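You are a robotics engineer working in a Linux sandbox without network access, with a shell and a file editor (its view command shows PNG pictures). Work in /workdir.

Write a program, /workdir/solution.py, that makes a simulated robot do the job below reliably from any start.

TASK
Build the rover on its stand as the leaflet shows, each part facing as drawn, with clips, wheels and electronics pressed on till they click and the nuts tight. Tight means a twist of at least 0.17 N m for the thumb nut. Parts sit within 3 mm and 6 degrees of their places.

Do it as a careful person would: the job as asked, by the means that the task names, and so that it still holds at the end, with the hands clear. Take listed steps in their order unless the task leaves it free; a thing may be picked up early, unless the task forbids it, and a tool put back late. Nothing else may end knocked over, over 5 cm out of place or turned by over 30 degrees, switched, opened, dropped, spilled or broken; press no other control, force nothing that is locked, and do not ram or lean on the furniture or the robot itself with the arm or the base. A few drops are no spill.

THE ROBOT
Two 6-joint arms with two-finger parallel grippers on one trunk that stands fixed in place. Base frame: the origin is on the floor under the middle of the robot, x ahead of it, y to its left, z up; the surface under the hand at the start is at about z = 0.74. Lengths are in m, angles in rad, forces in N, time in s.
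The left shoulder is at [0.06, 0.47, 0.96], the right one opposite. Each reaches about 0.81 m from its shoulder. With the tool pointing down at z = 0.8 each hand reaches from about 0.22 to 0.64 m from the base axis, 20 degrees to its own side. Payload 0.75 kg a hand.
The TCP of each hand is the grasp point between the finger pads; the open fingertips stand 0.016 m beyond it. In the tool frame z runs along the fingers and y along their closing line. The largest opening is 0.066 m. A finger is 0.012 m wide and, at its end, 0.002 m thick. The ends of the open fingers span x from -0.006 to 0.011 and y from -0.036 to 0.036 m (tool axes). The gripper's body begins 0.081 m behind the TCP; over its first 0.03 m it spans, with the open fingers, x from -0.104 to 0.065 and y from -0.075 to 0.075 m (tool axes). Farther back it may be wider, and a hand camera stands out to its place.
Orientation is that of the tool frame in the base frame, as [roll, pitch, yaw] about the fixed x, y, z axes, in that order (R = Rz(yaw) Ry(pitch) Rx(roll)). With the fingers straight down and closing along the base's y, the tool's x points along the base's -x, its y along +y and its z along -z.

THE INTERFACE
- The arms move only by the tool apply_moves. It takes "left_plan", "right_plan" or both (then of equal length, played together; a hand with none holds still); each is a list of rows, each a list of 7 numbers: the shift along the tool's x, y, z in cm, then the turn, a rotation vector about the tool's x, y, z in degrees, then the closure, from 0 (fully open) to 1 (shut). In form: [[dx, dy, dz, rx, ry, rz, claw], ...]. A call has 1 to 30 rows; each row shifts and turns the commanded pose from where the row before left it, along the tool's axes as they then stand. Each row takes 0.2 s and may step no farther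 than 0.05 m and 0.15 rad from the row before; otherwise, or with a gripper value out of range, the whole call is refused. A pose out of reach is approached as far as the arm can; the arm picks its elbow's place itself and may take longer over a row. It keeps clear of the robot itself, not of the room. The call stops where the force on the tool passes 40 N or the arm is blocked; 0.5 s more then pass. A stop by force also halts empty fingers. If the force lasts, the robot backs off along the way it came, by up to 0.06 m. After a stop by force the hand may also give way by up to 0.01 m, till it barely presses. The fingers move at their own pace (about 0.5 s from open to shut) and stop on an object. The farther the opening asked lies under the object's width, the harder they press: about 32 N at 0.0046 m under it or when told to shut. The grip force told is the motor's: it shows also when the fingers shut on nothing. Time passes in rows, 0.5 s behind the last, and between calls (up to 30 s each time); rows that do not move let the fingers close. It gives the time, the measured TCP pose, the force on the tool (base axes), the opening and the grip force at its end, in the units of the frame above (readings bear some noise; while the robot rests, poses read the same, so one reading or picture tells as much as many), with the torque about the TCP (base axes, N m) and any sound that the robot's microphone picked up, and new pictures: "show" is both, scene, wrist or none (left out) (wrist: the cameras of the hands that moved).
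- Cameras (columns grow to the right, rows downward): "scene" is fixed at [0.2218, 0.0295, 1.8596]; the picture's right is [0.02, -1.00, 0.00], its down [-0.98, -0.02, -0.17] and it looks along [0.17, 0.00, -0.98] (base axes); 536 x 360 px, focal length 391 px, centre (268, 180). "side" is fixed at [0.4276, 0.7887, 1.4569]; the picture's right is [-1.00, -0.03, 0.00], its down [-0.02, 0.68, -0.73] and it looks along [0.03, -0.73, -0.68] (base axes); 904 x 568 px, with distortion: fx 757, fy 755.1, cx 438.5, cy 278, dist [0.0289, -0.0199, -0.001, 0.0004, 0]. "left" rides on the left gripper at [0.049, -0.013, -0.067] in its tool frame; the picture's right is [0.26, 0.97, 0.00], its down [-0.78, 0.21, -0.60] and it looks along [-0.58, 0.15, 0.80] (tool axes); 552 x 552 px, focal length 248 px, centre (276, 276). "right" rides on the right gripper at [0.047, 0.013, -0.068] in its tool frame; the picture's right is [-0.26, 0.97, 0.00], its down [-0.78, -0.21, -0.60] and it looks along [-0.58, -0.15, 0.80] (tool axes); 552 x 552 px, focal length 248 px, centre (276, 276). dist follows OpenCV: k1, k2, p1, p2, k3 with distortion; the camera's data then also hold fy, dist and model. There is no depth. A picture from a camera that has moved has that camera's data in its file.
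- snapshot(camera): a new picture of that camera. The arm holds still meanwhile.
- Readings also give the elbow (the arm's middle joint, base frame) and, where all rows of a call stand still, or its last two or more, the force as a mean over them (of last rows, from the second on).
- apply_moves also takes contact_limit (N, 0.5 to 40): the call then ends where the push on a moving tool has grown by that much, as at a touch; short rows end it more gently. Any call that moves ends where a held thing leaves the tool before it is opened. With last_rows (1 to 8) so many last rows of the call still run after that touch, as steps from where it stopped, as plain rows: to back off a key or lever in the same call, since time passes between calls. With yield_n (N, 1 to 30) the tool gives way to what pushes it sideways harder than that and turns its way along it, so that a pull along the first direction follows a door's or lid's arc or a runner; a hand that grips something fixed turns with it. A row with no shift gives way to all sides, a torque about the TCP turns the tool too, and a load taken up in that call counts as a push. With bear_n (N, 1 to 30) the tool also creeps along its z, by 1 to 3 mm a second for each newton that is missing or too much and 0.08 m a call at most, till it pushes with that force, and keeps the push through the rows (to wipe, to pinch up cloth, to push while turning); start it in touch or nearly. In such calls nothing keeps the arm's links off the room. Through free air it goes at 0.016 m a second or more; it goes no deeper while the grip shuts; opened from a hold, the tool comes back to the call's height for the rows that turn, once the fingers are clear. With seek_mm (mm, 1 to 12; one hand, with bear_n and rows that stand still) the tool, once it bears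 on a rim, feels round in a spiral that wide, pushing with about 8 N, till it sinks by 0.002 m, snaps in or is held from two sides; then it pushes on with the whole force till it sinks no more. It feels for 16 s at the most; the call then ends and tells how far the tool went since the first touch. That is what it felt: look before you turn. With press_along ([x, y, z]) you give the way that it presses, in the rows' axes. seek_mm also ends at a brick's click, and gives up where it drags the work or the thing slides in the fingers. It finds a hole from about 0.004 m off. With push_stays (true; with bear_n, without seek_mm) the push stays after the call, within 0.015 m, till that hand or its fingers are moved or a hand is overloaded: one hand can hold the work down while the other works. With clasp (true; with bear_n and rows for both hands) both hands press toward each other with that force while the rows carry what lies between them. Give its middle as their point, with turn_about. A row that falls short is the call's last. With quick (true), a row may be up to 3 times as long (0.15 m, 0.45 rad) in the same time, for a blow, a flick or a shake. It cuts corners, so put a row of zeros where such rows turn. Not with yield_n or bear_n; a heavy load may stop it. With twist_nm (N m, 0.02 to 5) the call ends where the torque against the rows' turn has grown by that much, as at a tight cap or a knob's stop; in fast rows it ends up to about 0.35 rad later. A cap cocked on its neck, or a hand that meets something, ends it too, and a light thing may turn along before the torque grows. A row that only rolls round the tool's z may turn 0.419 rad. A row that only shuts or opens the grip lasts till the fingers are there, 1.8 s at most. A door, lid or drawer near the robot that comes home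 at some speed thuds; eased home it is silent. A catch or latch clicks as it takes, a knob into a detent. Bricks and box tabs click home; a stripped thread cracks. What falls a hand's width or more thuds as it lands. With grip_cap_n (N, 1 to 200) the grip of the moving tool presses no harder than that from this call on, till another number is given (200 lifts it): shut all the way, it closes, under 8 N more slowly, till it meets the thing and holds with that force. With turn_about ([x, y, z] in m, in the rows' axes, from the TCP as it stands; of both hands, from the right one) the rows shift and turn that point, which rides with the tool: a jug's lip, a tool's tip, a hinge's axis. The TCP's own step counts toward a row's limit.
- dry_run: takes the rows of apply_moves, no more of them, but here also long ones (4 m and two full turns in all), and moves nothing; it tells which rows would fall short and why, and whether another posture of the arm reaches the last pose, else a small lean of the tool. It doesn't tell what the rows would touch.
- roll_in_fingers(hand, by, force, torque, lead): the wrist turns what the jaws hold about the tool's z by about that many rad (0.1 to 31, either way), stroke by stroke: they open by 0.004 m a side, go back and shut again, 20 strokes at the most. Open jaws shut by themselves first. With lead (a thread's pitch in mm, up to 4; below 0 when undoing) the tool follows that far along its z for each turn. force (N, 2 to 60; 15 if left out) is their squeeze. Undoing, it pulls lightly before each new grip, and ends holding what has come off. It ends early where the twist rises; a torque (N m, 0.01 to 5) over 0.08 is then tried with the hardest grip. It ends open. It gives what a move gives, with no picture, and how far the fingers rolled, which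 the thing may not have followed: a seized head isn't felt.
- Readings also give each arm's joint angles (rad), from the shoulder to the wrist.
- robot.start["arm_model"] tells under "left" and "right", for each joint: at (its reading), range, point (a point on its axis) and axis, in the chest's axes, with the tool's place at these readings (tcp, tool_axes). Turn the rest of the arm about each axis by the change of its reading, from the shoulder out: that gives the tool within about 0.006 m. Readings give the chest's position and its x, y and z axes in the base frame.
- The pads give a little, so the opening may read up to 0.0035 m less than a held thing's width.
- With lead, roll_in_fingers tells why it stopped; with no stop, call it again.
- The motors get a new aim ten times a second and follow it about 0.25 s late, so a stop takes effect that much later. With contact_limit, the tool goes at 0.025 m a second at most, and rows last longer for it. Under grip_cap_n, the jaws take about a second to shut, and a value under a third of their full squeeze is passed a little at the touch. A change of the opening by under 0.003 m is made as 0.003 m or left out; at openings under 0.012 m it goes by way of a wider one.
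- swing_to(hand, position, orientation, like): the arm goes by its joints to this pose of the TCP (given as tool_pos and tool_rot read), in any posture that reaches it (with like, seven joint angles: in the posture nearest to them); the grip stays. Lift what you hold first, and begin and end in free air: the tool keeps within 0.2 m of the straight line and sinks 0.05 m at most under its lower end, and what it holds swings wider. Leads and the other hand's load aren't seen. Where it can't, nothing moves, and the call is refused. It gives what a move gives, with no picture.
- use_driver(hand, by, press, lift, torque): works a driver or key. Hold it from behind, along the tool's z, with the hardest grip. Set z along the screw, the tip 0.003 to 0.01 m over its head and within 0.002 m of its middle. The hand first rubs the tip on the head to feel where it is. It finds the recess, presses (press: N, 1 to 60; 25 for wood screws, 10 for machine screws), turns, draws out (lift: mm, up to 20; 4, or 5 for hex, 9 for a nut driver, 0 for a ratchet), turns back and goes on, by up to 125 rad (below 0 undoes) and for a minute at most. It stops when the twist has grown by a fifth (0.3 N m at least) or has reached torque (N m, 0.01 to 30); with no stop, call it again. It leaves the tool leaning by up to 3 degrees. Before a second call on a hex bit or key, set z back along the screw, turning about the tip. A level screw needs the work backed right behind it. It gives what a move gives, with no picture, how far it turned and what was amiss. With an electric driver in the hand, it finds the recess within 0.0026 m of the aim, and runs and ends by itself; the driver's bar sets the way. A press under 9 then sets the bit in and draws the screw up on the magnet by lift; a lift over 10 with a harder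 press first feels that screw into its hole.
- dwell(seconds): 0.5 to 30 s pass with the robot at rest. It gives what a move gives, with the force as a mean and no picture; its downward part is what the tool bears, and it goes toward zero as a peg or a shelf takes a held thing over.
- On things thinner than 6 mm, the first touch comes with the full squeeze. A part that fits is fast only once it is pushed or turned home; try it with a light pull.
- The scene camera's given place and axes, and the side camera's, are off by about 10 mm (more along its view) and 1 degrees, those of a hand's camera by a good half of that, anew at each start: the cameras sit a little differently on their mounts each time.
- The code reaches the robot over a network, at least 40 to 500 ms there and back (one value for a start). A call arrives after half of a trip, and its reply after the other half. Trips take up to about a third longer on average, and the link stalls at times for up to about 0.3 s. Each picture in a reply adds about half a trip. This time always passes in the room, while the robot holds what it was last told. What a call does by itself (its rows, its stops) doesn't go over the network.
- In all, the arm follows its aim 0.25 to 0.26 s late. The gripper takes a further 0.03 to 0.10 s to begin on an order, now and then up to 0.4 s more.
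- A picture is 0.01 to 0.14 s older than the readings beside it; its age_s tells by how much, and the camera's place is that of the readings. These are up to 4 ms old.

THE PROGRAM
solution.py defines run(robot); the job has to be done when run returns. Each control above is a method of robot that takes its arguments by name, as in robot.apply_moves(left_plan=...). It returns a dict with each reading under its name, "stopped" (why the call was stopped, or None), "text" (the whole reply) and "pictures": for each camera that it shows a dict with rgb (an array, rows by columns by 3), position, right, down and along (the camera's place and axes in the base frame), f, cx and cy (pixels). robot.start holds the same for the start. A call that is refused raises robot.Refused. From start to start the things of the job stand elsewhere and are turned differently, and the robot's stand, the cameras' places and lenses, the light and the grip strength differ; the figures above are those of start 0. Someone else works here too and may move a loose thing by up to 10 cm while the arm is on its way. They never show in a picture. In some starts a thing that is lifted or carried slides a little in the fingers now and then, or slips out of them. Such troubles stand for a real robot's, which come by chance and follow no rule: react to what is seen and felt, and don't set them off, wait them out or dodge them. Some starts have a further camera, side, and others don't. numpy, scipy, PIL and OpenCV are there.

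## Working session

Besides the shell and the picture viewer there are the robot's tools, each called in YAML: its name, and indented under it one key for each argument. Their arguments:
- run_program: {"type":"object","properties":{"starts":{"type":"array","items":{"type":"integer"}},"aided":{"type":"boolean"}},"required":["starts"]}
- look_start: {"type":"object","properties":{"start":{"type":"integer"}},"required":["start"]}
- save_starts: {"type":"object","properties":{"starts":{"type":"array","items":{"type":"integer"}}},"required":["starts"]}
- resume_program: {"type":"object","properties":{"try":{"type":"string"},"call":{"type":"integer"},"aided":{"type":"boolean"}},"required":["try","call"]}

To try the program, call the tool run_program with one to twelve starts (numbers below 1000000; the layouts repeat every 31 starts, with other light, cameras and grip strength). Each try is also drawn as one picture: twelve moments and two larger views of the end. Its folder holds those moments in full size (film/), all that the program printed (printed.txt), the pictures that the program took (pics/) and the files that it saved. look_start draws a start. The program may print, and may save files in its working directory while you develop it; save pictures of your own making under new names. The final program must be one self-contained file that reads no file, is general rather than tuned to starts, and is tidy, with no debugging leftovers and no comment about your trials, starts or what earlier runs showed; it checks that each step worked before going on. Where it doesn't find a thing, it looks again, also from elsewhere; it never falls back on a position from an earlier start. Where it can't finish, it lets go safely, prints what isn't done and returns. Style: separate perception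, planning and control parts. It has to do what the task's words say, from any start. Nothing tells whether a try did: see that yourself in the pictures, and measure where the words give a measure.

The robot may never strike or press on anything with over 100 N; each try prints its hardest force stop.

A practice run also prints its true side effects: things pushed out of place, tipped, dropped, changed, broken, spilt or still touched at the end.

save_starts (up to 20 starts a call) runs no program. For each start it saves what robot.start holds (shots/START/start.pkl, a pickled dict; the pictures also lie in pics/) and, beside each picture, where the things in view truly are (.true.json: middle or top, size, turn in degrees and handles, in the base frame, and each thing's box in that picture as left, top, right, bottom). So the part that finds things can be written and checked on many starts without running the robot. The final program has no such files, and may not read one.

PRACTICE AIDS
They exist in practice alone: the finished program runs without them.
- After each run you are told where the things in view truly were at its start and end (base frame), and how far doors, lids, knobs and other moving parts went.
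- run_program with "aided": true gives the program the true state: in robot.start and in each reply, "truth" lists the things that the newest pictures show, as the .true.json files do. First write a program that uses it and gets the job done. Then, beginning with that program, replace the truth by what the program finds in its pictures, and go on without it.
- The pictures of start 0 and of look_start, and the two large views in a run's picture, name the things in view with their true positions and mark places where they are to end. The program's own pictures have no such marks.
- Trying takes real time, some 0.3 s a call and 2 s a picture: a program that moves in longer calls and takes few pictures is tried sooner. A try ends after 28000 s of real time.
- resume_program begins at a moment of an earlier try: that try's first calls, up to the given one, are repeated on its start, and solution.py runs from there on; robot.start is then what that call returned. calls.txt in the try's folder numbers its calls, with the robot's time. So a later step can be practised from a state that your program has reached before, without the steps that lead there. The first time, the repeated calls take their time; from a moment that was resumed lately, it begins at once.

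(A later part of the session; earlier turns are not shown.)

run_program:
  starts: [467,468,469,470,471,473,474,475,476,477,478,484]

```text
start 467: the program ran to its end; ended at 3863 s after 1628 calls; force stops 0; side effects: none; picture: runs/049_start467/film.png
truly, at the start (base frame, m): rover chassis middle [0.554, 0.132, 0.784], turned -95.0 degrees; upper deck middle [0.569, -0.22, 0.767], turned -70.0 degrees; rover battery middle [0.39, 0.126, 0.75], turned 81.0 degrees; rover motor middle [0.389, 0.022, 0.751], turned 50.0 degrees; rover motor middle [0.395, -0.213, 0.751], turned 156.0 degrees; tall spacer middle [0.315, 0.201, 0.761], turned 96.0 degrees; tall spacer middle [0.544, 0.219, 0.761], turned 2.0 degrees; tall spacer middle [0.42, -0.045, 0.761], turned 111.0 degrees; tall spacer middle [0.348, 0.249, 0.761], turned 154.0 degrees; rover wheel middle [0.413, 0.256, 0.776], turned 166.0 degrees; motor clip middle [0.514, 0.029, 0.748], turned 176.0 degrees; rover wheel middle [0.408, -0.377, 0.776], turned -28.0 degrees; motor clip middle [0.415, -0.131, 0.748], turned 67.0 degrees; thumb nut middle [0.405, -0.45, 0.746], turned 128.0 degrees; thumb nut middle [0.558, -0.125, 0.746], turned -133.0 degrees; thumb nut middle [0.709, -0.429, 0.746], turned -125.0 degrees
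truly, at the end (base frame, m): rover chassis middle [0.525, -0.05, 0.804], turned -89.0 degrees; upper deck middle [0.525, -0.05, 0.842], turned -89.0 degrees; rover battery middle [0.488, -0.05, 0.794], turned 90.0 degrees; rover motor middle [0.551, -0.002, 0.795], turned 91.0 degrees; rover motor middle [0.551, -0.098, 0.795], turned 90.0 degrees; tall spacer middle [0.453, -0.013, 0.805], turned -137.0 degrees; tall spacer middle [0.598, -0.006, 0.805], turned 145.0 degrees; tall spacer middle [0.6, -0.093, 0.805], turned -143.0 degrees; tall spacer middle [0.454, -0.089, 0.805], turned -164.0 degrees; rover wheel middle [0.574, 0.018, 0.794], turned 179.0 degrees; motor clip middle [0.547, -0.011, 0.802], turned 91.0 degrees; rover wheel middle [0.575, -0.118, 0.795], turned 4.0 degrees; motor clip middle [0.548, -0.089, 0.802], turned 91.0 degrees; thumb nut middle [0.454, -0.089, 0.836], turned -4.0 degrees; thumb nut middle [0.598, -0.007, 0.836], turned 127.0 degrees; thumb nut middle [0.453, -0.013, 0.836], turned -103.0 degrees
Trouble: the spacer has slipped
Trouble: the spacer has slipped
Trouble: the spacer has slipped
Trouble: the thumb nut has shifted in the fingers
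The rover is built.

start 468: the program ran to its end; ended at 3126 s after 1383 calls; force stops 0; side effects: none; picture: runs/049_start468/film.png
truly, at the start (base frame, m): rover chassis middle [0.501, 0.183, 0.784], turned -90.0 degrees; upper deck middle [0.576, -0.415, 0.756], turned -50.0 degrees; rover battery middle [0.313, 0.175, 0.75], turned -177.0 degrees; rover motor middle [0.299, 0.099, 0.751], turned 39.0 degrees; rover motor middle [0.368, -0.021, 0.751], turned 157.0 degrees; tall spacer middle [0.593, 0.032, 0.761], turned -79.0 degrees; tall spacer middle [0.386, 0.244, 0.761], turned -136.0 degrees; tall spacer middle [0.344, 0.278, 0.761], turned 77.0 degrees; tall spacer middle [0.526, 0.067, 0.746], turned 0.0 degrees; rover wheel middle [0.335, 0.358, 0.776], turned -169.0 degrees; motor clip middle [0.377, 0.091, 0.748], turned 171.0 degrees; rover wheel middle [0.348, -0.35, 0.776], turned 12.0 degrees; motor clip middle [0.318, -0.082, 0.748], turned -61.0 degrees; thumb nut middle [0.412, -0.12, 0.746], turned -155.0 degrees; thumb nut middle [0.279, -0.344, 0.746], turned -33.0 degrees; thumb nut middle [0.337, -0.156, 0.746], turned -174.0 degrees
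truly, at the end (base frame, m): rover chassis middle [0.475, 0.0, 0.804], turned -90.0 degrees; upper deck middle [0.476, 0.0, 0.842], turned -90.0 degrees; rover battery middle [0.437, 0.0, 0.794], turned -90.0 degrees; rover motor middle [0.502, 0.047, 0.795], turned 90.0 degrees; tall spacer middle [0.549, 0.042, 0.805], turned -80.0 degrees; tall spacer middle [0.548, -0.044, 0.805], turned 1.0 degrees; tall spacer middle [0.403, -0.038, 0.805], turned -150.0 degrees; tall spacer middle [0.404, 0.038, 0.805], turned -69.0 degrees; rover wheel middle [0.525, 0.067, 0.795], turned 169.0 degrees; rover wheel middle [0.525, -0.068, 0.795], turned 3.0 degrees; thumb nut middle [0.549, 0.042, 0.836], turned 109.0 degrees; thumb nut middle [0.403, -0.038, 0.836], turned 92.0 degrees; thumb nut middle [0.404, 0.038, 0.836], turned 27.0 degrees; thumb nut middle [0.548, -0.044, 0.836], turned -118.0 degrees; control board middle [0.52, 0.0, 0.841], turned -90.0 degrees; signal beacon middle [0.438, 0.0, 0.849], turned 138.0 degrees
The rover is built.

start 469: the program ran to its end; ended at 2785 s after 1126 calls; force stops 0; side effects: none; picture: runs/049_start469/film.png
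truly, at the start (base frame, m): rover chassis middle [0.45, 0.162, 0.784], turned -90.0 degrees; upper deck middle [0.455, -0.257, 0.768], turned -97.0 degrees; rover battery middle [0.321, -0.035, 0.75], turned -51.0 degrees; rover motor middle [0.274, 0.098, 0.751], turned 10.0 degrees; rover motor middle [0.3, -0.144, 0.751], turned 171.0 degrees; tall spacer middle [0.318, 0.207, 0.761], turned -65.0 degrees; tall spacer middle [0.303, 0.255, 0.761], turned 36.0 degrees; tall spacer middle [0.347, 0.058, 0.761], turned -65.0 degrees; tall spacer middle [0.497, 0.374, 0.761], turned 78.0 degrees; rover wheel middle [0.242, 0.176, 0.776], turned 143.0 degrees; motor clip middle [0.435, 0.069, 0.748], turned -67.0 degrees; rover wheel middle [0.267, -0.402, 0.776], turned -1.0 degrees; motor clip middle [0.249, -0.221, 0.748], turned 2.0 degrees; thumb nut middle [0.401, -0.151, 0.746], turned 175.0 degrees; thumb nut middle [0.667, -0.387, 0.746], turned -120.0 degrees; thumb nut middle [0.486, -0.468, 0.746], turned 171.0 degrees
truly, at the end (base frame, m): rover chassis middle [0.425, -0.05, 0.804], turned -90.0 degrees; upper deck middle [0.425, -0.05, 0.842], turned -90.0 degrees; rover battery middle [0.387, -0.05, 0.794], turned 90.0 degrees; rover motor middle [0.452, -0.002, 0.795], turned 90.0 degrees; rover motor middle [0.451, -0.098, 0.795], turned 89.0 degrees; tall spacer middle [0.354, -0.088, 0.805], turned 122.0 degrees; tall spacer middle [0.353, -0.012, 0.805], turned -125.0 degrees; tall spacer middle [0.499, -0.093, 0.805], turned -96.0 degrees; tall spacer middle [0.498, -0.007, 0.805], turned -151.0 degrees; rover wheel middle [0.475, 0.018, 0.794], turned 174.0 degrees; motor clip middle [0.447, -0.089, 0.802], turned 90.0 degrees; rover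 wheel middle [0.474, -0.118, 0.795], turned 4.0 degrees; motor clip middle [0.448, -0.011, 0.802], turned 89.0 degrees; thumb nut middle [0.499, -0.007, 0.836], turned 110.0 degrees; thumb nut middle [0.354, -0.012, 0.836], turned -59.0 degrees; thumb nut middle [0.498, -0.093, 0.836], turned 6.0 degrees
The rover is built.

start 470: the program ran to its end; ended at 2796 s after 1240 calls; force stops 0; side effects: none; picture: runs/049_start470/film.png
truly, at the start (base frame, m): rover chassis middle [0.541, 0.204, 0.784], turned -95.0 degrees; upper deck middle [0.493, -0.208, 0.768], turned -102.0 degrees; rover battery middle [0.279, 0.263, 0.75], turned 84.0 degrees; rover motor middle [0.336, 0.062, 0.751], turned 5.0 degrees; rover motor middle [0.324, -0.135, 0.751], turned 169.0 degrees; tall spacer middle [0.596, 0.377, 0.761], turned 94.0 degrees; tall spacer middle [0.389, 0.168, 0.761], turned -39.0 degrees; tall spacer middle [0.51, 0.118, 0.761], turned -52.0 degrees; tall spacer middle [0.659, 0.302, 0.761], turned 45.0 degrees; rover wheel middle [0.381, 0.298, 0.776], turned -169.0 degrees; motor clip middle [0.282, -0.054, 0.748], turned -2.0 degrees; rover wheel middle [0.339, -0.311, 0.776], turned 16.0 degrees; motor clip middle [0.378, -0.008, 0.748], turned -86.0 degrees; thumb nut middle [0.587, -0.1, 0.746], turned 27.0 degrees; thumb nut middle [0.537, -0.109, 0.746], turned 104.0 degrees; thumb nut middle [0.328, -0.401, 0.746], turned 176.0 degrees
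truly, at the end (base frame, m): rover chassis middle [0.475, 0.0, 0.804], turned -90.0 degrees; upper deck middle [0.475, 0.001, 0.842], turned -90.0 degrees; rover battery middle [0.437, 0.001, 0.794], turned -91.0 degrees; rover motor middle [0.501, 0.048, 0.795], turned 90.0 degrees; rover motor middle [0.5, -0.047, 0.795], turned 89.0 degrees; tall spacer middle [0.549, 0.043, 0.805], turned 71.0 degrees; tall spacer middle [0.403, -0.037, 0.805], turned 110.0 degrees; tall spacer middle [0.547, -0.043, 0.805], turned -12.0 degrees; tall spacer middle [0.403, 0.039, 0.805], turned 49.0 degrees; rover wheel middle [0.524, 0.068, 0.795], turned 175.0 degrees; motor clip middle [0.497, -0.038, 0.802], turned 89.0 degrees; rover wheel middle [0.523, -0.068, 0.795], turned 2.0 degrees; motor clip middle [0.497, 0.039, 0.802], turned 90.0 degrees; thumb nut middle [0.403, 0.039, 0.836], turned 1.0 degrees; thumb nut middle [0.548, 0.043, 0.836], turned -89.0 degrees; thumb nut middle [0.548, -0.043, 0.836], turned -32.0 degrees
The rover is built.

start 471: the program ran to its end; ended at 1537 s after 560 calls; force stops 0; side effects: none; picture: runs/049_start471/film.png
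truly, at the start (base frame, m): rover chassis middle [0.518, 0.239, 0.784], turned -93.0 degrees; upper deck middle [0.703, -0.262, 0.756], turned 148.0 degrees; rover battery middle [0.299, 0.078, 0.75], turned 69.0 degrees; rover motor middle [0.363, 0.196, 0.751], turned -8.0 degrees; rover motor middle [0.287, -0.027, 0.751], turned 154.0 degrees; tall spacer middle [0.396, 0.305, 0.761], turned 89.0 degrees; tall spacer middle [0.282, 0.513, 0.761], turned -33.0 degrees; tall spacer middle [0.628, 0.127, 0.761], turned 128.0 degrees; tall spacer middle [0.501, 0.36, 0.761], turned -167.0 degrees; rover wheel middle [0.295, 0.379, 0.776], turned 179.0 degrees; motor clip middle [0.371, 0.107, 0.748], turned 121.0 degrees; rover wheel middle [0.337, -0.216, 0.776], turned -15.0 degrees; motor clip middle [0.334, 0.299, 0.748], turned 51.0 degrees; thumb nut middle [0.408, -0.17, 0.746], turned -114.0 degrees; thumb nut middle [0.633, -0.098, 0.746], turned -43.0 degrees; thumb nut middle [0.518, -0.221, 0.746], turned -85.0 degrees
truly, at the end (base frame, m): rover chassis middle [0.459, 0.026, 0.793], turned -52.0 degrees; upper deck middle [0.703, -0.262, 0.756], turned 148.0 degrees; rover battery middle [0.429, 0.009, 0.776], turned -52.0 degrees; rover motor middle [0.452, 0.08, 0.803], turned -86.0 degrees; rover motor middle [0.508, 0.008, 0.775], turned 92.0 degrees; tall spacer middle [0.612, 0.079, 0.746], turned -67.0 degrees; tall spacer middle [0.616, 0.031, 0.746], turned 114.0 degrees; tall spacer middle [0.571, 0.073, 0.746], turned -107.0 degrees; tall spacer middle [0.551, 0.034, 0.746], turned 54.0 degrees; rover wheel middle [0.459, 0.108, 0.814], turned -124.0 degrees; motor clip middle [0.454, 0.069, 0.806], turned 129.0 degrees; rover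 wheel middle [0.539, 0.006, 0.774], turned 68.0 degrees; motor clip middle [0.5, 0.01, 0.783], turned 128.0 degrees; thumb nut middle [0.408, -0.17, 0.746], turned -114.0 degrees; thumb nut middle [0.633, -0.098, 0.746], turned -43.0 degrees; thumb nut middle [0.518, -0.221, 0.746], turned -85.0 degrees
Trouble: the wheel is not in its seat
Trouble: the spacer is not in its seat
Trouble: the spacer is not in its seat
Trouble: the spacer is not in its seat
Trouble: the spacer is not in its seat
Trouble: there was no way to put the spacer aside
Trouble: there was no way to put the spacer aside
Trouble: there was no way to put the spacer aside
Trouble: there was no way to put the spacer aside
Trouble: there was no way to put the spacer aside
Not done: spacer, spacer, spacer, spacer, upper deck, thumb nut, thumb nut, thumb nut, thumb nut, board, beacon, sensor

start 473: the program ran to its end; ended at 2891 s after 1231 calls; force stops 0; side effects: none; picture: runs/049_start473/film.png
truly, at the start (base frame, m): rover chassis middle [0.394, 0.203, 0.784], turned -80.0 degrees; upper deck middle [0.619, -0.414, 0.756], turned 132.0 degrees; rover battery middle [0.382, -0.075, 0.75], turned -38.0 degrees; rover motor middle [0.245, 0.124, 0.751], turned 28.0 degrees; rover motor middle [0.347, -0.177, 0.751], turned 166.0 degrees; tall spacer middle [0.364, 0.093, 0.761], turned -21.0 degrees; tall spacer middle [0.627, 0.364, 0.746], turned -67.0 degrees; tall spacer middle [0.531, 0.103, 0.761], turned -122.0 degrees; tall spacer middle [0.338, 0.317, 0.761], turned -4.0 degrees; rover wheel middle [0.3, 0.377, 0.776], turned -180.0 degrees; motor clip middle [0.221, 0.221, 0.748], turned 165.0 degrees; rover wheel middle [0.328, -0.252, 0.776],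 turned 1.0 degrees; motor clip middle [0.561, -0.125, 0.748], turned 154.0 degrees; thumb nut middle [0.273, -0.428, 0.746], turned -106.0 degrees; thumb nut middle [0.463, -0.461, 0.746], turned -82.0 degrees; thumb nut middle [0.54, -0.021, 0.746], turned -137.0 degrees
truly, at the end (base frame, m): rover chassis middle [0.425, 0.0, 0.804], turned -91.0 degrees; upper deck middle [0.425, 0.001, 0.842], turned -91.0 degrees; rover battery middle [0.387, 0.001, 0.794], turned -91.0 degrees; rover motor middle [0.452, 0.048, 0.795], turned 90.0 degrees; rover motor middle [0.45, -0.048, 0.795], turned 90.0 degrees; tall spacer middle [0.498, -0.043, 0.805], turned 21.0 degrees; tall spacer middle [0.354, 0.039, 0.805], turned 175.0 degrees; tall spacer middle [0.353, -0.037, 0.805], turned -143.0 degrees; tall spacer middle [0.499, 0.043, 0.805], turned 151.0 degrees; rover wheel middle [0.475, 0.068, 0.794], turned 174.0 degrees; motor clip middle [0.447, -0.039, 0.802], turned 91.0 degrees; rover wheel middle [0.473, -0.068, 0.794], turned 13.0 degrees; thumb nut middle [0.353, -0.037, 0.836], turned -102.0 degrees; thumb nut middle [0.498, -0.043, 0.836], turned 30.0 degrees; thumb nut middle [0.354, 0.039, 0.836], turned -159.0 degrees; thumb nut middle [0.499, 0.043, 0.836], turned 165.0 degrees
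Trouble: the clip is not where it was
The rover is built.

start 474: the program ran to its end; ended at 3255 s after 1295 calls; force stops 0; side effects: none; picture: runs/049_start474/film.png
truly, at the start (base frame, m): rover chassis middle [0.591, 0.179, 0.784], turned -83.0 degrees; upper deck middle [0.533, -0.163, 0.768], turned 76.0 degrees; rover battery middle [0.489, 0.439, 0.75], turned 88.0 degrees; rover motor middle [0.406, 0.12, 0.751], turned 27.0 degrees; rover motor middle [0.37, -0.072, 0.751], turned 149.0 degrees; tall spacer middle [0.427, 0.278, 0.761], turned -73.0 degrees; tall spacer middle [0.358, 0.179, 0.761], turned 38.0 degrees; tall spacer middle [0.644, 0.277, 0.761], turned 25.0 degrees; tall spacer middle [0.332, 0.095, 0.761], turned -70.0 degrees; rover wheel middle [0.392, 0.344, 0.776], turned 165.0 degrees; motor clip middle [0.379, 0.029, 0.748], turned -160.0 degrees; rover wheel middle [0.375, -0.346, 0.776], turned -6.0 degrees; motor clip middle [0.386, 0.273, 0.748], turned -175.0 degrees; thumb nut middle [0.317, -0.157, 0.746], turned -111.0 degrees; thumb nut middle [0.753, -0.36, 0.746], turned 126.0 degrees; thumb nut middle [0.638, -0.302, 0.746], turned -61.0 degrees
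truly, at the end (base frame, m): rover chassis middle [0.525, 0.0, 0.804], turned -91.0 degrees; upper deck middle [0.525, 0.001, 0.842], turned -91.0 degrees; rover battery middle [0.487, 0.001, 0.794], turned -91.0 degrees; rover motor middle [0.551, 0.048, 0.795], turned 90.0 degrees; tall spacer middle [0.6, 0.042, 0.805], turned 74.0 degrees; tall spacer middle [0.454, 0.039, 0.805], turned -21.0 degrees; rover wheel middle [0.575, 0.068, 0.795], turned 177.0 degrees; motor clip middle [0.548, 0.039, 0.802], turned 90.0 degrees; rover wheel middle [0.573, -0.068, 0.795], turned 1.0 degrees; thumb nut middle [0.599, 0.042, 0.836], turned -133.0 degrees; thumb nut middle [0.598, -0.044, 0.836], turned 159.0 degrees; thumb nut middle [0.453, -0.037, 0.836], turned -108.0 degrees; thumb nut middle [0.454, 0.039, 0.836], turned 70.0 degrees; control board middle [0.57, 0.0, 0.841], turned -91.0 degrees; signal beacon middle [0.488, 0.001, 0.849], turned 159.0 degrees; range sensor middle [0.451, 0.001, 0.849], turned -91.0 degrees
Trouble: the clip is not where it was
The rover is built.

start 475: the program ran to its end; ended at 3504 s after 1552 calls; force stops 2, the hardest at 40 N; side effects: none; picture: runs/049_start475/film.png
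truly, at the start (base frame, m): rover chassis middle [0.381, 0.156, 0.784], turned -84.0 degrees; upper deck middle [0.587, -0.46, 0.768], turned -151.0 degrees; rover battery middle [0.4, 0.425, 0.75], turned -151.0 degrees; rover motor middle [0.266, 0.041, 0.751], turned -11.0 degrees; rover motor middle [0.298, -0.168, 0.751], turned 128.0 degrees; tall spacer middle [0.322, -0.096, 0.761], turned 107.0 degrees; tall spacer middle [0.516, 0.36, 0.761], turned -128.0 degrees; tall spacer middle [0.226, 0.227, 0.761], turned -141.0 degrees; tall spacer middle [0.255, 0.33, 0.761], turned 105.0 degrees; rover wheel middle [0.325, 0.338, 0.776], turned 163.0 degrees; motor clip middle [0.359, 0.016, 0.748], turned 167.0 degrees; rover wheel middle [0.345, -0.266, 0.776], turned 19.0 degrees; motor clip middle [0.466, 0.045, 0.748], turned 30.0 degrees; thumb nut middle [0.536, -0.489, 0.746], turned 129.0 degrees; thumb nut middle [0.37, -0.144, 0.746], turned 75.0 degrees; thumb nut middle [0.565, -0.307, 0.746], turned 122.0 degrees
truly, at the end (base frame, m): rover chassis middle [0.424, -0.049, 0.804], turned -91.0 degrees; upper deck middle [0.424, -0.05, 0.842], turned -91.0 degrees; rover battery middle [0.386, -0.048, 0.794], turned -91.0 degrees; rover motor middle [0.451, -0.002, 0.795], turned 89.0 degrees; rover motor middle [0.449, -0.098, 0.795], turned 88.0 degrees; tall spacer middle [0.497, -0.093, 0.805], turned 128.0 degrees; tall spacer middle [0.499, -0.008, 0.805], turned 10.0 degrees; tall spacer middle [0.352, -0.087, 0.805], turned 33.0 degrees; tall spacer middle [0.353, -0.01, 0.805], turned -139.0 degrees; rover wheel middle [0.475, 0.018, 0.795], turned 175.0 degrees; motor clip middle [0.447, -0.011, 0.802], turned -91.0 degrees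; rover wheel middle [0.472, -0.119, 0.794], turned 4.0 degrees; motor clip middle [0.446, -0.089, 0.802], turned -92.0 degrees; thumb nut middle [0.497, -0.094, 0.836], turned 39.0 degrees; thumb nut middle [0.352, -0.086, 0.836], turned -157.0 degrees; thumb nut middle [0.498, -0.008, 0.836], turned -57.0 degrees
Trouble: the clip does not go home in its seat
Trouble: the clip does not go home in its seat
Trouble: the clip does not go home in its seat
Trouble: the arm was stopped on its way
Trouble: the thumb nut is not where it was
The rover is built.

start 476: the program ran to its end; ended at 3286 s after 1339 calls; force stops 1, the hardest at 40 N; side effects: none; picture: runs/049_start476/film.png
truly, at the start (base frame, m): rover chassis middle [0.481, 0.099, 0.784], turned -88.0 degrees; upper deck middle [0.43, -0.149, 0.766], turned 89.0 degrees; rover battery middle [0.27, 0.152, 0.75], turned -80.0 degrees; rover motor middle [0.24, 0.072, 0.751], turned 19.0 degrees; rover motor middle [0.25, -0.115, 0.751], turned 161.0 degrees; tall spacer middle [0.334, 0.07, 0.761], turned 178.0 degrees; tall spacer middle [0.492, 0.387, 0.761], turned 147.0 degrees; tall spacer middle [0.318, 0.001, 0.761], turned -122.0 degrees; tall spacer middle [0.226, 0.338, 0.761], turned 162.0 degrees; rover wheel middle [0.291, 0.322, 0.776], turned -172.0 degrees; motor clip middle [0.269, -0.346, 0.748], turned 75.0 degrees; rover wheel middle [0.281, -0.431, 0.776], turned -29.0 degrees; motor clip middle [0.245, 0.239, 0.748], turned -21.0 degrees; thumb nut middle [0.62, -0.452, 0.746], turned 151.0 degrees; thumb nut middle [0.482, -0.511, 0.746], turned -125.0 degrees; thumb nut middle [0.556, -0.114, 0.746], turned 169.0 degrees
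truly, at the end (base frame, m): rover chassis middle [0.425, -0.051, 0.804], turned -90.0 degrees; upper deck middle [0.425, -0.051, 0.842], turned -89.0 degrees; rover battery middle [0.388, -0.051, 0.794], turned 90.0 degrees; rover motor middle [0.451, -0.003, 0.795], turned 91.0 degrees; tall spacer middle [0.353, -0.088, 0.805], turned -27.0 degrees; tall spacer middle [0.498, -0.007, 0.805], turned -77.0 degrees; tall spacer middle [0.499, -0.093, 0.805], turned -93.0 degrees; tall spacer middle [0.353, -0.012, 0.805], turned -21.0 degrees; rover wheel middle [0.474, 0.018, 0.795], turned 176.0 degrees; motor clip middle [0.448, -0.011, 0.802], turned 90.0 degrees; rover wheel middle [0.475, -0.119, 0.794], turned 14.0 degrees; motor clip middle [0.448, -0.09, 0.802], turned 89.0 degrees; thumb nut middle [0.354, -0.089, 0.836], turned -26.0 degrees; thumb nut middle [0.499, -0.093, 0.836], turned 83.0 degrees; thumb nut middle [0.498, -0.007, 0.836], turned 114.0 degrees; thumb nut middle [0.353, -0.013, 0.836], turned -168.0 degrees
Trouble: the arm was stopped
Trouble: the open fingers meet something
Trouble: the upper deck has shifted in the fingers
The rover is built.

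start 477: the program ran to its end; ended at 961 s after 263 calls; force stops 0; side effects: none; picture: runs/049_start477/film.png
truly, at the start (base frame, m): rover chassis middle [0.475, 0.268, 0.784], turned -87.0 degrees; upper deck middle [0.642, -0.305, 0.756], turned -79.0 degrees; rover battery middle [0.631, 0.359, 0.75], turned -11.0 degrees; rover motor middle [0.299, 0.028, 0.751], turned 3.0 degrees; rover motor middle [0.304, -0.053, 0.751], turned 162.0 degrees; tall spacer middle [0.367, 0.098, 0.761], turned 48.0 degrees; tall spacer middle [0.411, 0.457, 0.746], turned -125.0 degrees; tall spacer middle [0.343, 0.475, 0.761], turned -43.0 degrees; tall spacer middle [0.361, 0.33, 0.761], turned 162.0 degrees; rover wheel middle [0.288, 0.403, 0.776], turned 173.0 degrees; motor clip middle [0.448, 0.156, 0.748], turned -98.0 degrees; rover wheel middle [0.362, -0.289, 0.776], turned -3.0 degrees; motor clip middle [0.383, 0.01, 0.748], turned -29.0 degrees; thumb nut middle [0.639, -0.183, 0.746], turned -20.0 degrees; thumb nut middle [0.399, -0.108, 0.746], turned -136.0 degrees; thumb nut middle [0.511, -0.453, 0.746], turned -109.0 degrees
truly, at the end (base frame, m): rover chassis middle [0.447, 0.132, 0.775], turned -88.0 degrees; upper deck middle [0.642, -0.305, 0.756], turned -79.0 degrees; rover battery middle [0.409, 0.131, 0.769], turned 92.0 degrees; rover motor middle [0.471, 0.18, 0.76], turned 34.0 degrees; rover motor middle [0.514, -0.022, 0.752], turned 85.0 degrees; tall spacer middle [0.334, 0.088, 0.746], turned -122.0 degrees; tall spacer middle [0.411, 0.457, 0.746], turned -125.0 degrees; tall spacer middle [0.343, 0.475, 0.761], turned -43.0 degrees; tall spacer middle [0.361, 0.33, 0.761], turned 162.0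 degrees; rover wheel middle [0.288, 0.403, 0.776], turned 173.0 degrees; motor clip middle [0.447, 0.197, 0.748], turned -88.0 degrees; rover wheel middle [0.362, -0.289, 0.776], turned -3.0 degrees; motor clip middle [0.312, 0.188, 0.748], turned 0.0 degrees; thumb nut middle [0.639, -0.183, 0.746], turned -20.0 degrees; thumb nut middle [0.399, -0.108, 0.746], turned -136.0 degrees; thumb nut middle [0.511, -0.453, 0.746], turned -109.0 degrees
Trouble: the motor is not where it was
Trouble: the motor is not in its seat
Trouble: the motor is not in its seat
Trouble: there was no way to put the motor aside
Trouble: there was no way to put the motor aside
Trouble: there was no way to put the motor aside
Trouble: no motor could be brought to its seat
Trouble: no motor could be brought to its seat
Trouble: no motor could be brought to its seat
Not done: motor, clip, clip, wheel, wheel, spacer, spacer, spacer, spacer, upper deck, thumb nut, thumb nut, thumb nut, thumb nut, board, beacon, sensor

start 478: the program ran to its end; ended at 3034 s after 1203 calls; force stops 0; side effects: none; picture: runs/049_start478/film.png
truly, at the start (base frame, m): rover chassis middle [0.432, 0.17, 0.784], turned -88.0 degrees; upper deck middle [0.616, -0.402, 0.756], turned -55.0 degrees; rover battery middle [0.553, 0.328, 0.75], turned -126.0 degrees; rover motor middle [0.301, -0.067, 0.751], turned 47.0 degrees; rover motor middle [0.324, -0.14, 0.751], turned 155.0 degrees; tall spacer middle [0.509, 0.251, 0.761], turned -163.0 degrees; tall spacer middle [0.287, 0.149, 0.761], turned -105.0 degrees; tall spacer middle [0.355, 0.086, 0.761], turned -132.0 degrees; tall spacer middle [0.225, 0.068, 0.761], turned -114.0 degrees; rover wheel middle [0.25, 0.223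, 0.776], turned -168.0 degrees; motor clip middle [0.344, -0.198, 0.748], turned -58.0 degrees; rover wheel middle [0.309, -0.395, 0.776], turned -10.0 degrees; motor clip middle [0.332, 0.042, 0.748], turned 70.0 degrees; thumb nut middle [0.32, -0.305, 0.746], turned -6.0 degrees; thumb nut middle [0.462, -0.162, 0.746], turned -37.0 degrees; thumb nut middle [0.29, -0.497, 0.746], turned 169.0 degrees
truly, at the end (base frame, m): rover chassis middle [0.425, -0.051, 0.804], turned -89.0 degrees; upper deck middle [0.425, -0.051, 0.842], turned -89.0 degrees; rover battery middle [0.387, -0.051, 0.794], turned -89.0 degrees; rover motor middle [0.45, -0.003, 0.795], turned 91.0 degrees; rover motor middle [0.451, -0.098, 0.795], turned 91.0 degrees; tall spacer middle [0.497, -0.006, 0.805], turned 26.0 degrees; tall spacer middle [0.353, -0.013, 0.805], turned 99.0 degrees; tall spacer middle [0.354, -0.09, 0.805], turned 74.0 degrees; tall spacer middle [0.499, -0.092, 0.805], turned 114.0 degrees; rover wheel middle [0.473, 0.018, 0.795], turned 177.0 degrees; motor clip middle [0.447, -0.012, 0.802], turned 91.0 degrees; rover wheel middle [0.475, -0.117, 0.795], turned 4.0 degrees; motor clip middle [0.448, -0.089, 0.802], turned 91.0 degrees; thumb nut middle [0.353, -0.014, 0.836], turned 22.0 degrees; thumb nut middle [0.354, -0.09, 0.836], turned -79.0 degrees; thumb nut middle [0.499, -0.092, 0.836], turned 78.0 degrees
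The rover is built.

start 484: the program ran to its end; ended at 2933 s after 1211 calls; force stops 0; side effects: none; picture: runs/049_start484/film.png
truly, at the start (base frame, m): rover chassis middle [0.529, 0.221, 0.784], turned -96.0 degrees; upper deck middle [0.482, -0.126, 0.768], turned -123.0 degrees; rover battery middle [0.513, 0.474, 0.75], turned -95.0 degrees; rover motor middle [0.29, 0.1, 0.751], turned 32.0 degrees; rover motor middle [0.317, -0.028, 0.751], turned 122.0 degrees; tall spacer middle [0.307, 0.442, 0.761], turned -177.0 degrees; tall spacer middle [0.464, 0.336, 0.761], turned 115.0 degrees; tall spacer middle [0.574, 0.39, 0.769], turned 32.0 degrees; tall spacer middle [0.397, 0.077, 0.761], turned 152.0 degrees; rover wheel middle [0.374, 0.281, 0.776], turned 165.0 degrees; motor clip middle [0.292, 0.177, 0.748], turned 57.0 degrees; rover wheel middle [0.32, -0.311, 0.776], turned 11.0 degrees; motor clip middle [0.438, 0.121, 0.748], turned -105.0 degrees; thumb nut middle [0.637, -0.326, 0.746], turned 29.0 degrees; thumb nut middle [0.325, -0.41, 0.746], turned -48.0 degrees; thumb nut middle [0.541, -0.338, 0.746], turned 4.0 degrees
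truly, at the end (base frame, m): rover chassis middle [0.474, -0.001, 0.804], turned -90.0 degrees; upper deck middle [0.474, 0.0, 0.842], turned -90.0 degrees; rover battery middle [0.436, -0.001, 0.794], turned -89.0 degrees; rover motor middle [0.499, 0.047, 0.795], turned 91.0 degrees; rover motor middle [0.5, -0.048, 0.795], turned 91.0 degrees; tall spacer middle [0.548, 0.043, 0.805], turned -54.0 degrees; tall spacer middle [0.404, -0.039, 0.805], turned -103.0 degrees; tall spacer middle [0.403, 0.037, 0.805], turned -158.0 degrees; tall spacer middle [0.548, -0.043, 0.805], turned -156.0 degrees; rover wheel middle [0.523, 0.068, 0.795], turned 23.0 degrees; motor clip middle [0.497, -0.039, 0.802], turned 92.0 degrees; rover wheel middle [0.524, -0.068, 0.794], turned 13.0 degrees; motor clip middle [0.497, 0.038, 0.802], turned 91.0 degrees; thumb nut middle [0.547, 0.043, 0.836], turned 100.0 degrees; thumb nut middle [0.403, -0.039, 0.836], turned 166.0 degrees; thumb nut middle [0.402, 0.037, 0.836], turned -146.0 degrees
Trouble: the motor is not where it was
The rover is built.
```

```bash
cd /workdir; grep -n "TROUBLE\|checkpoint" runs/049_start471/log.txt | head -24 | cut -c1-80 | tr '\n' ';'; echo; L=$(grep -n "TROUBLE" runs/049_start471/log.txt | head -1 | cut -d: -f1); sed -n "$((L-62)),${L}p" runs/049_start471/log.txt | grep -v "examine" | sed 's/observe \(.*\) low.*/obs \1/' | cut -c1-210
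```

```text
105:[42 141s cpu48] checkpoint 0;125:[61 220s cpu52] checkpoint 0;141:[76 256s cpu56] checkpoint 0;157:[91 291s cpu57] checkpoint 0;185:[112 336s cpu60] checkpoint 1;222:[137 387s cpu64] checkpoint 2;297:[183 481s cpu70] checkpoint 3;343:[213 537s cpu74] checkpoint 4;377:[236 588s cpu77] checkpoint 5;393:[251 624s cpu79] checkpoint 5;428:[275 676s cpu81] checkpoint 6;453:[293 718s cpu82] checkpoint 6;464:[304 762s cpu91] TROUBLE the wheel is not in its seat;483:[322 808s cpu93] checkpoint 6;510:[341 854s cpu96] checkpoint 6;523:[353 881s cpu98] checkpoint 7;539:[368 918s cpu100] checkpoint 7;567:[389 969s cpu102] checkpoint 7;583:[403 1004s cpu104] checkpoint 8;679:[442 1095s cpu113] TROUBLE the spacer is not in its seat;750:[471 1172s cpu121] TROUBLE the spacer is not in its seat;825:[500 1246s cpu128] TROUBLE the spacer is not in its seat;904:[530 1321s cpu135] TROUBLE the spacer is not in its seat;968:[540 1388s cpu156] TROUBLE there was no way to put the spacer aside;
[260 644s cpu79] load clip 0.66 [ 0.13  0.03 -0.12 -0.   -0.12 -0.01] free [ 0.31 -0.12 -0.51  0.3  -0.38  0.01] 0.66
[260 644s cpu79] obs leafl:0.90(-0.3,0.3,-3.3) peg p:0.48(-0.7,-0.4,0.1) wheel:0.63(-0.9,-0.7,0.6) space:0.44(-0.3,-0.2,-0.9) beaco:0.59(-0.4,-2.8,0.9) chass:0.50(0.9,0.3,0.2)
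[262 653s cpu79] load clip 0.51 [ 0.17 -0.08 -0.02  0.08 -0.12 -0.01] free [ 0.54 -0.23 -0.47  0.26  0.5   0.17] 0.53
[262 653s cpu80] obs leafl:0.45(-1.3,-0.2,-1.5) stand:0.44(0.2,-0.0,0.3) upper:0.54(-0.9,0.4,0.9) deck :0.78(-0.7,1.2,1.5) thumb:0.79(-2.2,1.8,2.9) thumb:0.77(-0.8,0.9,0.6) *chass:0.60(0.2,-0.1,0.1) batte:0.82(
[264 656s cpu80] load clip 0.46 [ 0.18 -0.04  0.02 -0.06 -0.09 -0.03] free [ 0.6  -0.12  0.07  0.42  1.63 -0.35] 0.5
[264 656s cpu80] obs leafl:0.45(-1.2,0.3,-1.9) deck :0.78(-0.4,1.8,1.6) thumb:0.77(-1.6,2.0,2.4) *chass:0.58(0.2,0.1,-0.0) batte:0.76(0.8,-0.1,0.5) motor:0.62(0.1,-0.2,0.5) motor:0.74(0.2,0.2,0.5) clip:0.53(0.0
[266 659s cpu80] before [ -0.11  -0.06 -23.08] [-0.24  0.03  0.15]
[267 660s cpu80] load clip 0.5 [ 0.22 -0.05  0.01  0.03 -0.08 -0.05] free [ 0.61 -0.21 -0.5   0.27  0.67  0.02] 0.52
[267 660s cpu80] obs leafl:0.43(-1.2,0.4,-1.9) stand:0.51(-0.1,0.2,-0.1) deck :0.79(-0.6,1.7,1.6) thumb:0.78(-1.7,1.7,2.2) *chass:0.61(0.1,0.2,0.1) batte:0.74(0.8,-0.3,0.5) motor:0.61(0.0,-0.2,0.6) motor:0.67(0
[267 660s cpu80] probe [-0.  0. -0.] 0.0 [  0.22   0.9  -14.67] [14.67 14.68] [-2.72  3.39  3.56]
[268 662s cpu80] load clip 0.49 [ 0.2  -0.08 -0.02  0.09 -0.04 -0.1 ] free [ 0.57 -0.15 -0.02  0.19  1.39 -0.05] 0.51
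[268 662s cpu80] obs leafl:0.45(-1.5,0.7,-2.1) stand:0.44(-0.2,0.8,-0.7) deck :0.78(-0.9,1.9,1.7) thumb:0.78(-2.6,2.5,2.7) *chass:0.58(-0.6,0.7,0.1) batte:0.82(-0.6,0.7,0.1) motor:0.61(-0.5,-0.0,0.6) motor:0.63
[268 662s cpu80] advance [-1.05  1.08 -5.75] [5.72 5.77] [-5.23  5.29  6.4 ]
[269 664s cpu80] load clip 0.48 [ 0.2  -0.11 -0.05  0.12 -0.05 -0.07] free [ 0.67 -0.41 -0.74  0.82  0.32  0.21] 0.52
[269 664s cpu80] obs leafl:0.41(-1.6,0.6,-2.1) stand:0.44(-0.4,0.7,-0.5) deck :0.78(-1.0,2.0,1.2) thumb:0.78(-2.8,2.6,2.3) *chass:0.58(-0.6,0.8,-0.2) batte:0.82(-0.4,1.1,0.4) motor:0.64(-0.5,-0.2,0.5) motor:0.6
[269 664s cpu80] advance [-1.15  0.83 -2.  ] [1.98 2.01] [-8.94  6.43  9.4 ]
[270 665s cpu80] load clip 0.48 [ 0.21 -0.08 -0.06  0.11 -0.05 -0.1 ] free [ 0.63 -0.37 -0.72  0.75  0.24  0.16] 0.51
[270 665s cpu80] obs leafl:0.42(-1.6,0.6,-2.3) stand:0.43(-0.5,0.9,-0.6) deck :0.78(-1.1,2.1,1.3) thumb:0.77(-2.9,2.7,2.3) *chass:0.58(-0.7,0.9,-0.3) batte:0.82(-0.4,1.2,0.5) motor:0.64(-0.5,-0.1,0.3) motor:0.6
[270 665s cpu80] advance [-1.16  0.9  -1.94] [1.92 1.96] [-10.65  10.37  10.59]
[271 668s cpu80] push 6 [-3.73  4.02  4.09] [0.17 0.98 0.08]
[272 671s cpu80] HEARD snap
[272 671s cpu80] push 9 [-3.9   4.51  3.53] [-1.08  1.23 -1.05]
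[272 671s cpu80] seated [ 0.14 -0.14 -0.89]
[274 673s cpu80] opening 38 37.6 0.0
[275 676s cpu81] obs leafl:0.44(-1.3,0.5,-1.4) stand:0.44(-0.3,0.7,0.2) deck :0.77(-0.4,1.5,1.8) thumb:0.77(-2.1,2.2,3.0) thumb:0.74(0.1,0.8,0.7) *chass:0.58(-0.1,0.5,0.1) batte:0.79(-0.1,0.6,0.1) motor:0.66(-0
[275 676s cpu81] misfit clip 1 0.64 [ 0.49  0.04  0.51  0.61 -0.6   1.24]
[275 676s cpu81] checkpoint 6
[275 676s cpu81] plan wheel 3.6 | l w26 [301. 379. 776.] tilt 5  | l w26 [532. 168. 795.] tilt 5 
[276 678s cpu81] opening 37 37.6 0.1
[277 684s cpu81] pinpoint wheel 0.74 0.6
[277 684s cpu81] obs peg p:0.62(0.3,0.3,-0.3) *wheel:0.71(-0.2,0.3,0.8) space:0.50(-1.3,0.1,0.5) space:0.47(-0.4,-2.0,2.1) space:0.53(-1.2,-0.1,0.8)
[278 687s cpu81] obs peg p:0.63(0.2,0.3,-0.3) *wheel:0.87(-0.1,-0.0,0.5) space:0.49(-1.1,0.2,0.3) space:0.45(-0.2,-0.9,0.3) space:0.57(-1.2,0.0,0.6)
[281 691s cpu81] reached [ 0.02 -0.22 -0.05]
[282 692s cpu81] opening 0 25.1 33.2
[282 692s cpu81] settle 0.65 [0.25 0.27 0.34 0.43 0.21 0.22] pinch at [ 2.85  0.12 12.05]
[283 695s cpu81] load wheel 0.68 [-0.09  0.01  0.04 -0.02 -0.02 -0.01] free [-0.18  0.05  0.09 -0.1   1.89  0.  ] 0.64
[283 695s cpu81] obs peg p:0.62(0.6,0.2,-0.4) space:0.50(-0.8,0.1,0.3) space:0.44(-0.2,-1.4,1.1)
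[284 699s cpu81] load wheel 0.72 [-0.15  0.03  0.07 -0.01 -0.05 -0.02] free [-0.26  0.11  0.18 -0.16 -0.62 -0.04] 0.73
[284 699s cpu82] obs *chass:0.47(-0.1,0.8,0.3) motor:0.63(-0.1,0.4,-0.2) clip:0.48(-0.1,0.1,-0.5)
[286 702s cpu82] load wheel 0.72 [-0.16  0.04  0.08  0.   -0.06 -0.07] free [-0.23  0.08  0.13 -0.06 -1.32 -0.06] 0.72
[286 702s cpu82] obs stand:0.52(-0.2,0.5,-0.1) *chass:0.42(-0.3,0.2,-0.4) motor:0.60(-0.2,0.4,0.2) clip:0.44(0.4,-0.3,-0.9)
[288 705s cpu82] before [ -0.06 -13.76   0.1 ] [ 0.01  0.04 -0.02]
[289 708s cpu82] load wheel 0.61 [-0.11  0.02  0.03  0.01 -0.05 -0.11] free [-0.22  0.13  0.15 -0.14  0.12 -0.15] 0.6
[289 708s cpu82] obs stand:0.43(0.2,0.1,-0.5) *chass:0.45(-0.3,0.7,-0.1) clip:0.45(1.0,0.0,-0.2)
[289 708s cpu82] probe [ 0. -0.  0.] 0.0 [ 1.71 -3.83  0.21] [3.83] [-13.36   8.48   0.19]
[290 713s cpu82] load wheel 0.62 [-0.18  0.03  0.02  0.02 -0.07 -0.11] free [-0.37  0.12  0.21 -0.1  -0.27 -0.01] 0.62
[290 713s cpu82] obs stand:0.46(0.4,1.1,-0.8) *chass:0.52(0.9,0.4,-0.5) motor:0.72(1.5,0.5,0.4) clip:0.48(0.8,0.0,-0.6) clip:0.42(0.3,0.2,-0.7)
[290 713s cpu82] advance [ 0.01 -1.4   0.52] [1.4] [-0.78  1.57  3.33]
[290 713s cpu82] seated [ 0.01 -1.4   0.52]
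[292 716s cpu82] opening 37 37.2 0.0
[293 718s cpu82] obs stand:0.41(0.0,-0.5,-0.2) space:0.43(-0.3,0.4,-0.2) *chass:0.51(0.7,0.6,-0.4) batte:0.49(0.6,0.3,-0.1) motor:0.65(0.6,0.7,-0.1) motor:0.67(0.4,1.1,1.1) clip:0.50(0.7,-0.1,-1.7) clip:0.44(0.
[293 718s cpu82] checkpoint 6
[294 721s cpu84] opening 66.0 66.0 0.1
[296 729s cpu84] obs stand:0.51(-0.8,0.2,-1.1) deck :0.76(0.1,1.5,1.1) beaco:0.68(1.6,-0.2,0.9) *chass:0.46(0.4,0.2,-0.4) batte:0.86(-0.1,-0.4,-0.8) motor:0.51(1.0,0.0,-0.7) motor:0.71(0.9,0.4,0.4) clip:0.57(0.
[296 729s cpu84] overhang 0.23 -1.3
[297 730s cpu84] obs stand:0.53(-0.9,0.3,-1.0) deck :0.77(0.0,1.3,0.9) beaco:0.69(2.1,0.0,1.3) *chass:0.47(0.3,0.2,-0.4) batte:0.86(-0.2,-0.3,-0.8) motor:0.50(0.9,0.1,-0.5) motor:0.71(0.8,0.6,0.6) clip:0.57(0.8
[297 730s cpu84] misfit wheel 1 0.23 [-0.22 -0.29  0.39 -6.25 -0.02 -0.04]
[299 738s cpu84] obs leafl:0.94(-0.9,-0.8,-2.4) upper:0.45(0.0,-0.9,0.5) deck :0.71(0.1,0.7,0.8) socke:0.68(-0.3,-0.0,0.6) senso:0.56(0.2,-0.4,0.6) *chass:0.44(0.7,-0.4,-0.2) batte:0.73(0.2,-0.5,-0.1) motor:0.6
[300 743s cpu85] obs stand:0.51(0.1,-0.2,0.2) upper:0.55(-0.4,1.2,0.9) *chass:0.54(0.8,0.4,-0.3) batte:0.89(0.6,0.1,-0.8) motor:0.60(0.3,-0.2,0.2) motor:0.69(-0.7,0.7,1.2) clip:0.60(0.2,0.1,-0.2) clip:0.62(-0.3
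[300 743s cpu85] misfit wheel 3 0.12 [-0.04 -0.62 -0.06 -0.46 -0.    0.54]
[304 762s cpu90] found wheel 0.53 [530.43 200.2  752.66]
[304 762s cpu91] TROUBLE the wheel is not in its seat
```

```bash
cd /workdir && sed -n "465,612p" runs/049_start471/log.txt | grep -v "examine\|load \|opening" | sed -E 's/observe .*(\*?chass:[^ ]*).* low (\[.*\]) local.*/obs \1 low \2/; s/observe .* low (\[.*\]) local.*/obs - low \1/' | cut -c1-200 | cut -d' ' -f1,4- | head -100
```

```text
[305 obs chass:0.49(0.3,0.3,-0.2) low [('stand', 0.11)]
[305 spoked side -1 1.0 0.0 0.86 1.0
[305 plan wheel 10.3 | l w63 [530. 200. 753.] tilt 45  | l w63 [335. 260. 772.] tilt 45  | l w26 [335. 260. 772.] tilt 1  | l w26 [532. 167. 795.] tilt 10 
[308 pinpoint wheel 0.52 0.3
[308 obs - low [('wheel', 0.27), ('beaco', 0.38), ('chass', 0.39), ('batte', 0.31)]
[309 obs - low [('chass', 0.34)]
[312 reached [-2.01  2.31 -4.84]
[313 corrected [-1.99  2.11 -4.73]
[314 settle 0.55 [ 0.38  2.89 -0.1  -1.35  0.3  -1.42] pinch at [ 7.57  0.1  14.51]
[316 obs - low [('stand', 0.36), ('chass', 0.34)]
[317 obs - low []
[322 pinpoint wheel 0.68 1.3
[322 obs - low [('space', 0.36)]
[322 checkpoint 6
[323 obs chass:0.44(-0.9,1.1,0.7) low [('stand', 0.23), ('space', 0.36), ('clip', 0.34)]
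[323 spoked side 1 0.66 0.56 0.37 1.0
[323 plan wheel 3.7 | l w26 [337. 260. 772.] tilt 3  | l w26 [532. 167. 795.] tilt 10 
[325 pinpoint wheel 0.96 0.8
[325 obs - low [('stand', 0.27)]
[326 obs - low []
[329 reached [ 0.79 -0.57  0.86]
[330 settle 0.82 [-0.27 -0.35  0.32 -0.64  0.27  0.17] pinch at [ 2.57 -0.12 11.22]
[331 obs - low [('stand', 0.24)]
[332 obs chass:0.56(0.3,-0.0,0.0) low [('stand', 0.18)]
[334 obs chass:0.55(-0.1,-0.2,-0.3) low [('stand', 0.17), ('clip', 0.34)]
[336 before [ -0.56 -13.87   0.55] [0.27 0.09 0.07]
[337 obs chass:0.56(0.1,0.5,-0.4) low []
[337 probe [ 0. -0.  0.] 0.0 [ 2.27 -5.66 -0.36] [5.66] [-9.53  6.72  0.53]
[338 obs chass:0.55(-0.1,0.6,-0.1) low [('clip', 0.39)]
[338 advance [ 1.69 -1.95 -0.8 ] [1.95] [-1.94  1.71  1.43]
[338 seated [ 1.69 -1.95 -0.8 ]
[341 obs chass:0.56(-0.1,0.3,-0.0) low [('space', 0.27), ('wheel', 0.24)]
[341 checkpoint 6
[343 obs chass:0.49(-0.2,0.1,-0.2) low [('wheel', 0.24)]
[343 overhang 0.71 4.0
[346 obs chass:0.46(-0.3,0.1,-0.2) low [('wheel', 0.13)]
[350 reached [ 0.6  -0.88  0.69]
[350 at squeeze [ 0.6  -0.88  0.69] left 5
[351 HEARD snap
[351 squeezed [0.78 3.34 0.53] 51.7
[353 obs chass:0.49(-0.3,0.1,0.0) low []
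[353 misfit wheel 1 0.6 [-1.05  0.24  1.11 -1.44 -0.01  1.  ]
[353 checkpoint 7
[353 plan wheel 7.1 | r w26 [ 346. -216.  776.] tilt 0  | r w26 [335.   0. 772.] tilt 6  | l w26 [335.   0. 772.] tilt 9  | l w26 [532.  33. 795.] tilt 30 
[356 pinpoint wheel 0.97 0.4
[356 obs - low []
[357 obs - low []
[360 reached [0.82 0.99 1.73]
[361 settle 0.84 [-0.23 -1.51  0.12 -0.21 -0.15  0.4 ] pinch at [ 2.4  -0.27 10.07]
[362 obs - low []
[363 obs chass:0.58(0.2,-0.1,0.6) low []
[368 pinpoint wheel 1.01 0.8
[368 obs chass:0.56(0.2,-0.2,-0.1) low []
[368 checkpoint 7
[370 obs chass:0.56(0.1,-0.1,0.3) low []
[370 spoked side -1 0.66 0.0 0.52 1.0
[370 plan wheel 4.0 | l w26 [336.  -1. 772.] tilt 10  | l w26 [532.  33. 795.] tilt 30 
[373 pinpoint wheel 0.9 1.0
[373 obs chass:0.61(0.6,0.1,-0.5) low []
[374 obs - low []
[377 reached [ 0.26 -0.02  3.16]
[378 settle 0.77 [-0.85 -0.2   0.57 -0.33  0.37 -0.09] pinch at [2.78 0.14 9.13]
[379 obs - low []
[380 obs chass:0.56(-0.0,-0.0,0.2) low []
[382 obs chass:0.56(0.3,0.4,-0.6) low []
[384 before [ 0.82 13.82  0.71] [-0.14 -0.15  0.21]
[385 obs chass:0.59(-0.2,0.6,0.1) low []
[385 probe [ 0.  0. -0.] 0.0 [-2.08  5.23 -0.27] [5.24] [ 4.32 -5.15 -4.89]
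[386 obs chass:0.62(-0.4,0.6,-0.0) low []
[386 advance [-2.11  1.99  0.02] [2.] [ 11.43 -15.75  -5.03]
[386 seated [-2.11  1.99  0.02]
[389 obs chass:0.59(-0.2,0.6,0.0) low []
[389 checkpoint 7
[391 obs chass:0.57(-0.3,0.5,-0.3) low []
[391 overhang 0.65 -0.5
[394 obs chass:0.58(-0.5,0.4,-0.3) low []
[398 reached [-0.35  0.87 -1.73]
[398 at squeeze [-0.35  0.87 -1.73] left 20
[399 HEARD snap
[399 squeezed [-1.45 -3.18 -0.93] 51.9
[401 obs chass:0.59(-0.8,0.5,-0.1) low []
[401 misfit wheel 1 0.64 [ 0.47 -0.79 -1.96  1.29  0.01  0.5 ]
[402 obs chass:0.60(-0.4,0.2,-0.1) low [('leafl', 0.28), ('board', 0.36)]
[403 obs chass:0.53(-0.4,0.1,0.1) low []
[403 misfit wheel 3 0.66 [ 0.4  -0.39 -1.11  1.36  0.01  0.15]
[403 checkpoint 8
[403 plan spacer 4.0 | l w12 [403. 305. 761.] tilt 25  | l w12 [556.  57. 805.] tilt 25 
[405 pinpoint spacer 0.79 0.7
[405 obs - low []
[406 obs - low []
[409 reached [ 0.4  -0.21  0.96]
[410 settle 0.61 [-0.2  -0.84 -0.07 -0.08  0.02  0.04] pinch at [ 2.94 -0.56 10.95]
[411 obs - low []
[412 obs chass:0.69(-0.9,0.2,-0.9) low [('motor', 0.15)]
[414 obs chass:0.73(-0.8,0.2,-1.1) low []
[416 before [  0.61   0.35 -63.16] [-0.18 -0.03  0.18]
[417 obs chass:0.75(-0.8,0.4,-0.9) low []
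[417 probe [-0.  0. -0.] 0.0 [ -1.34   1.04 -57.42] [57.41] [ 2.09 -0.88  4.17]
[418 SLIP [-1.21  0.12 -3.1   0.21 -7.77  0.14] 0.61 0.71 24 29
[418 obs chass:0.74(-0.5,0.6,-1.1) low []
```

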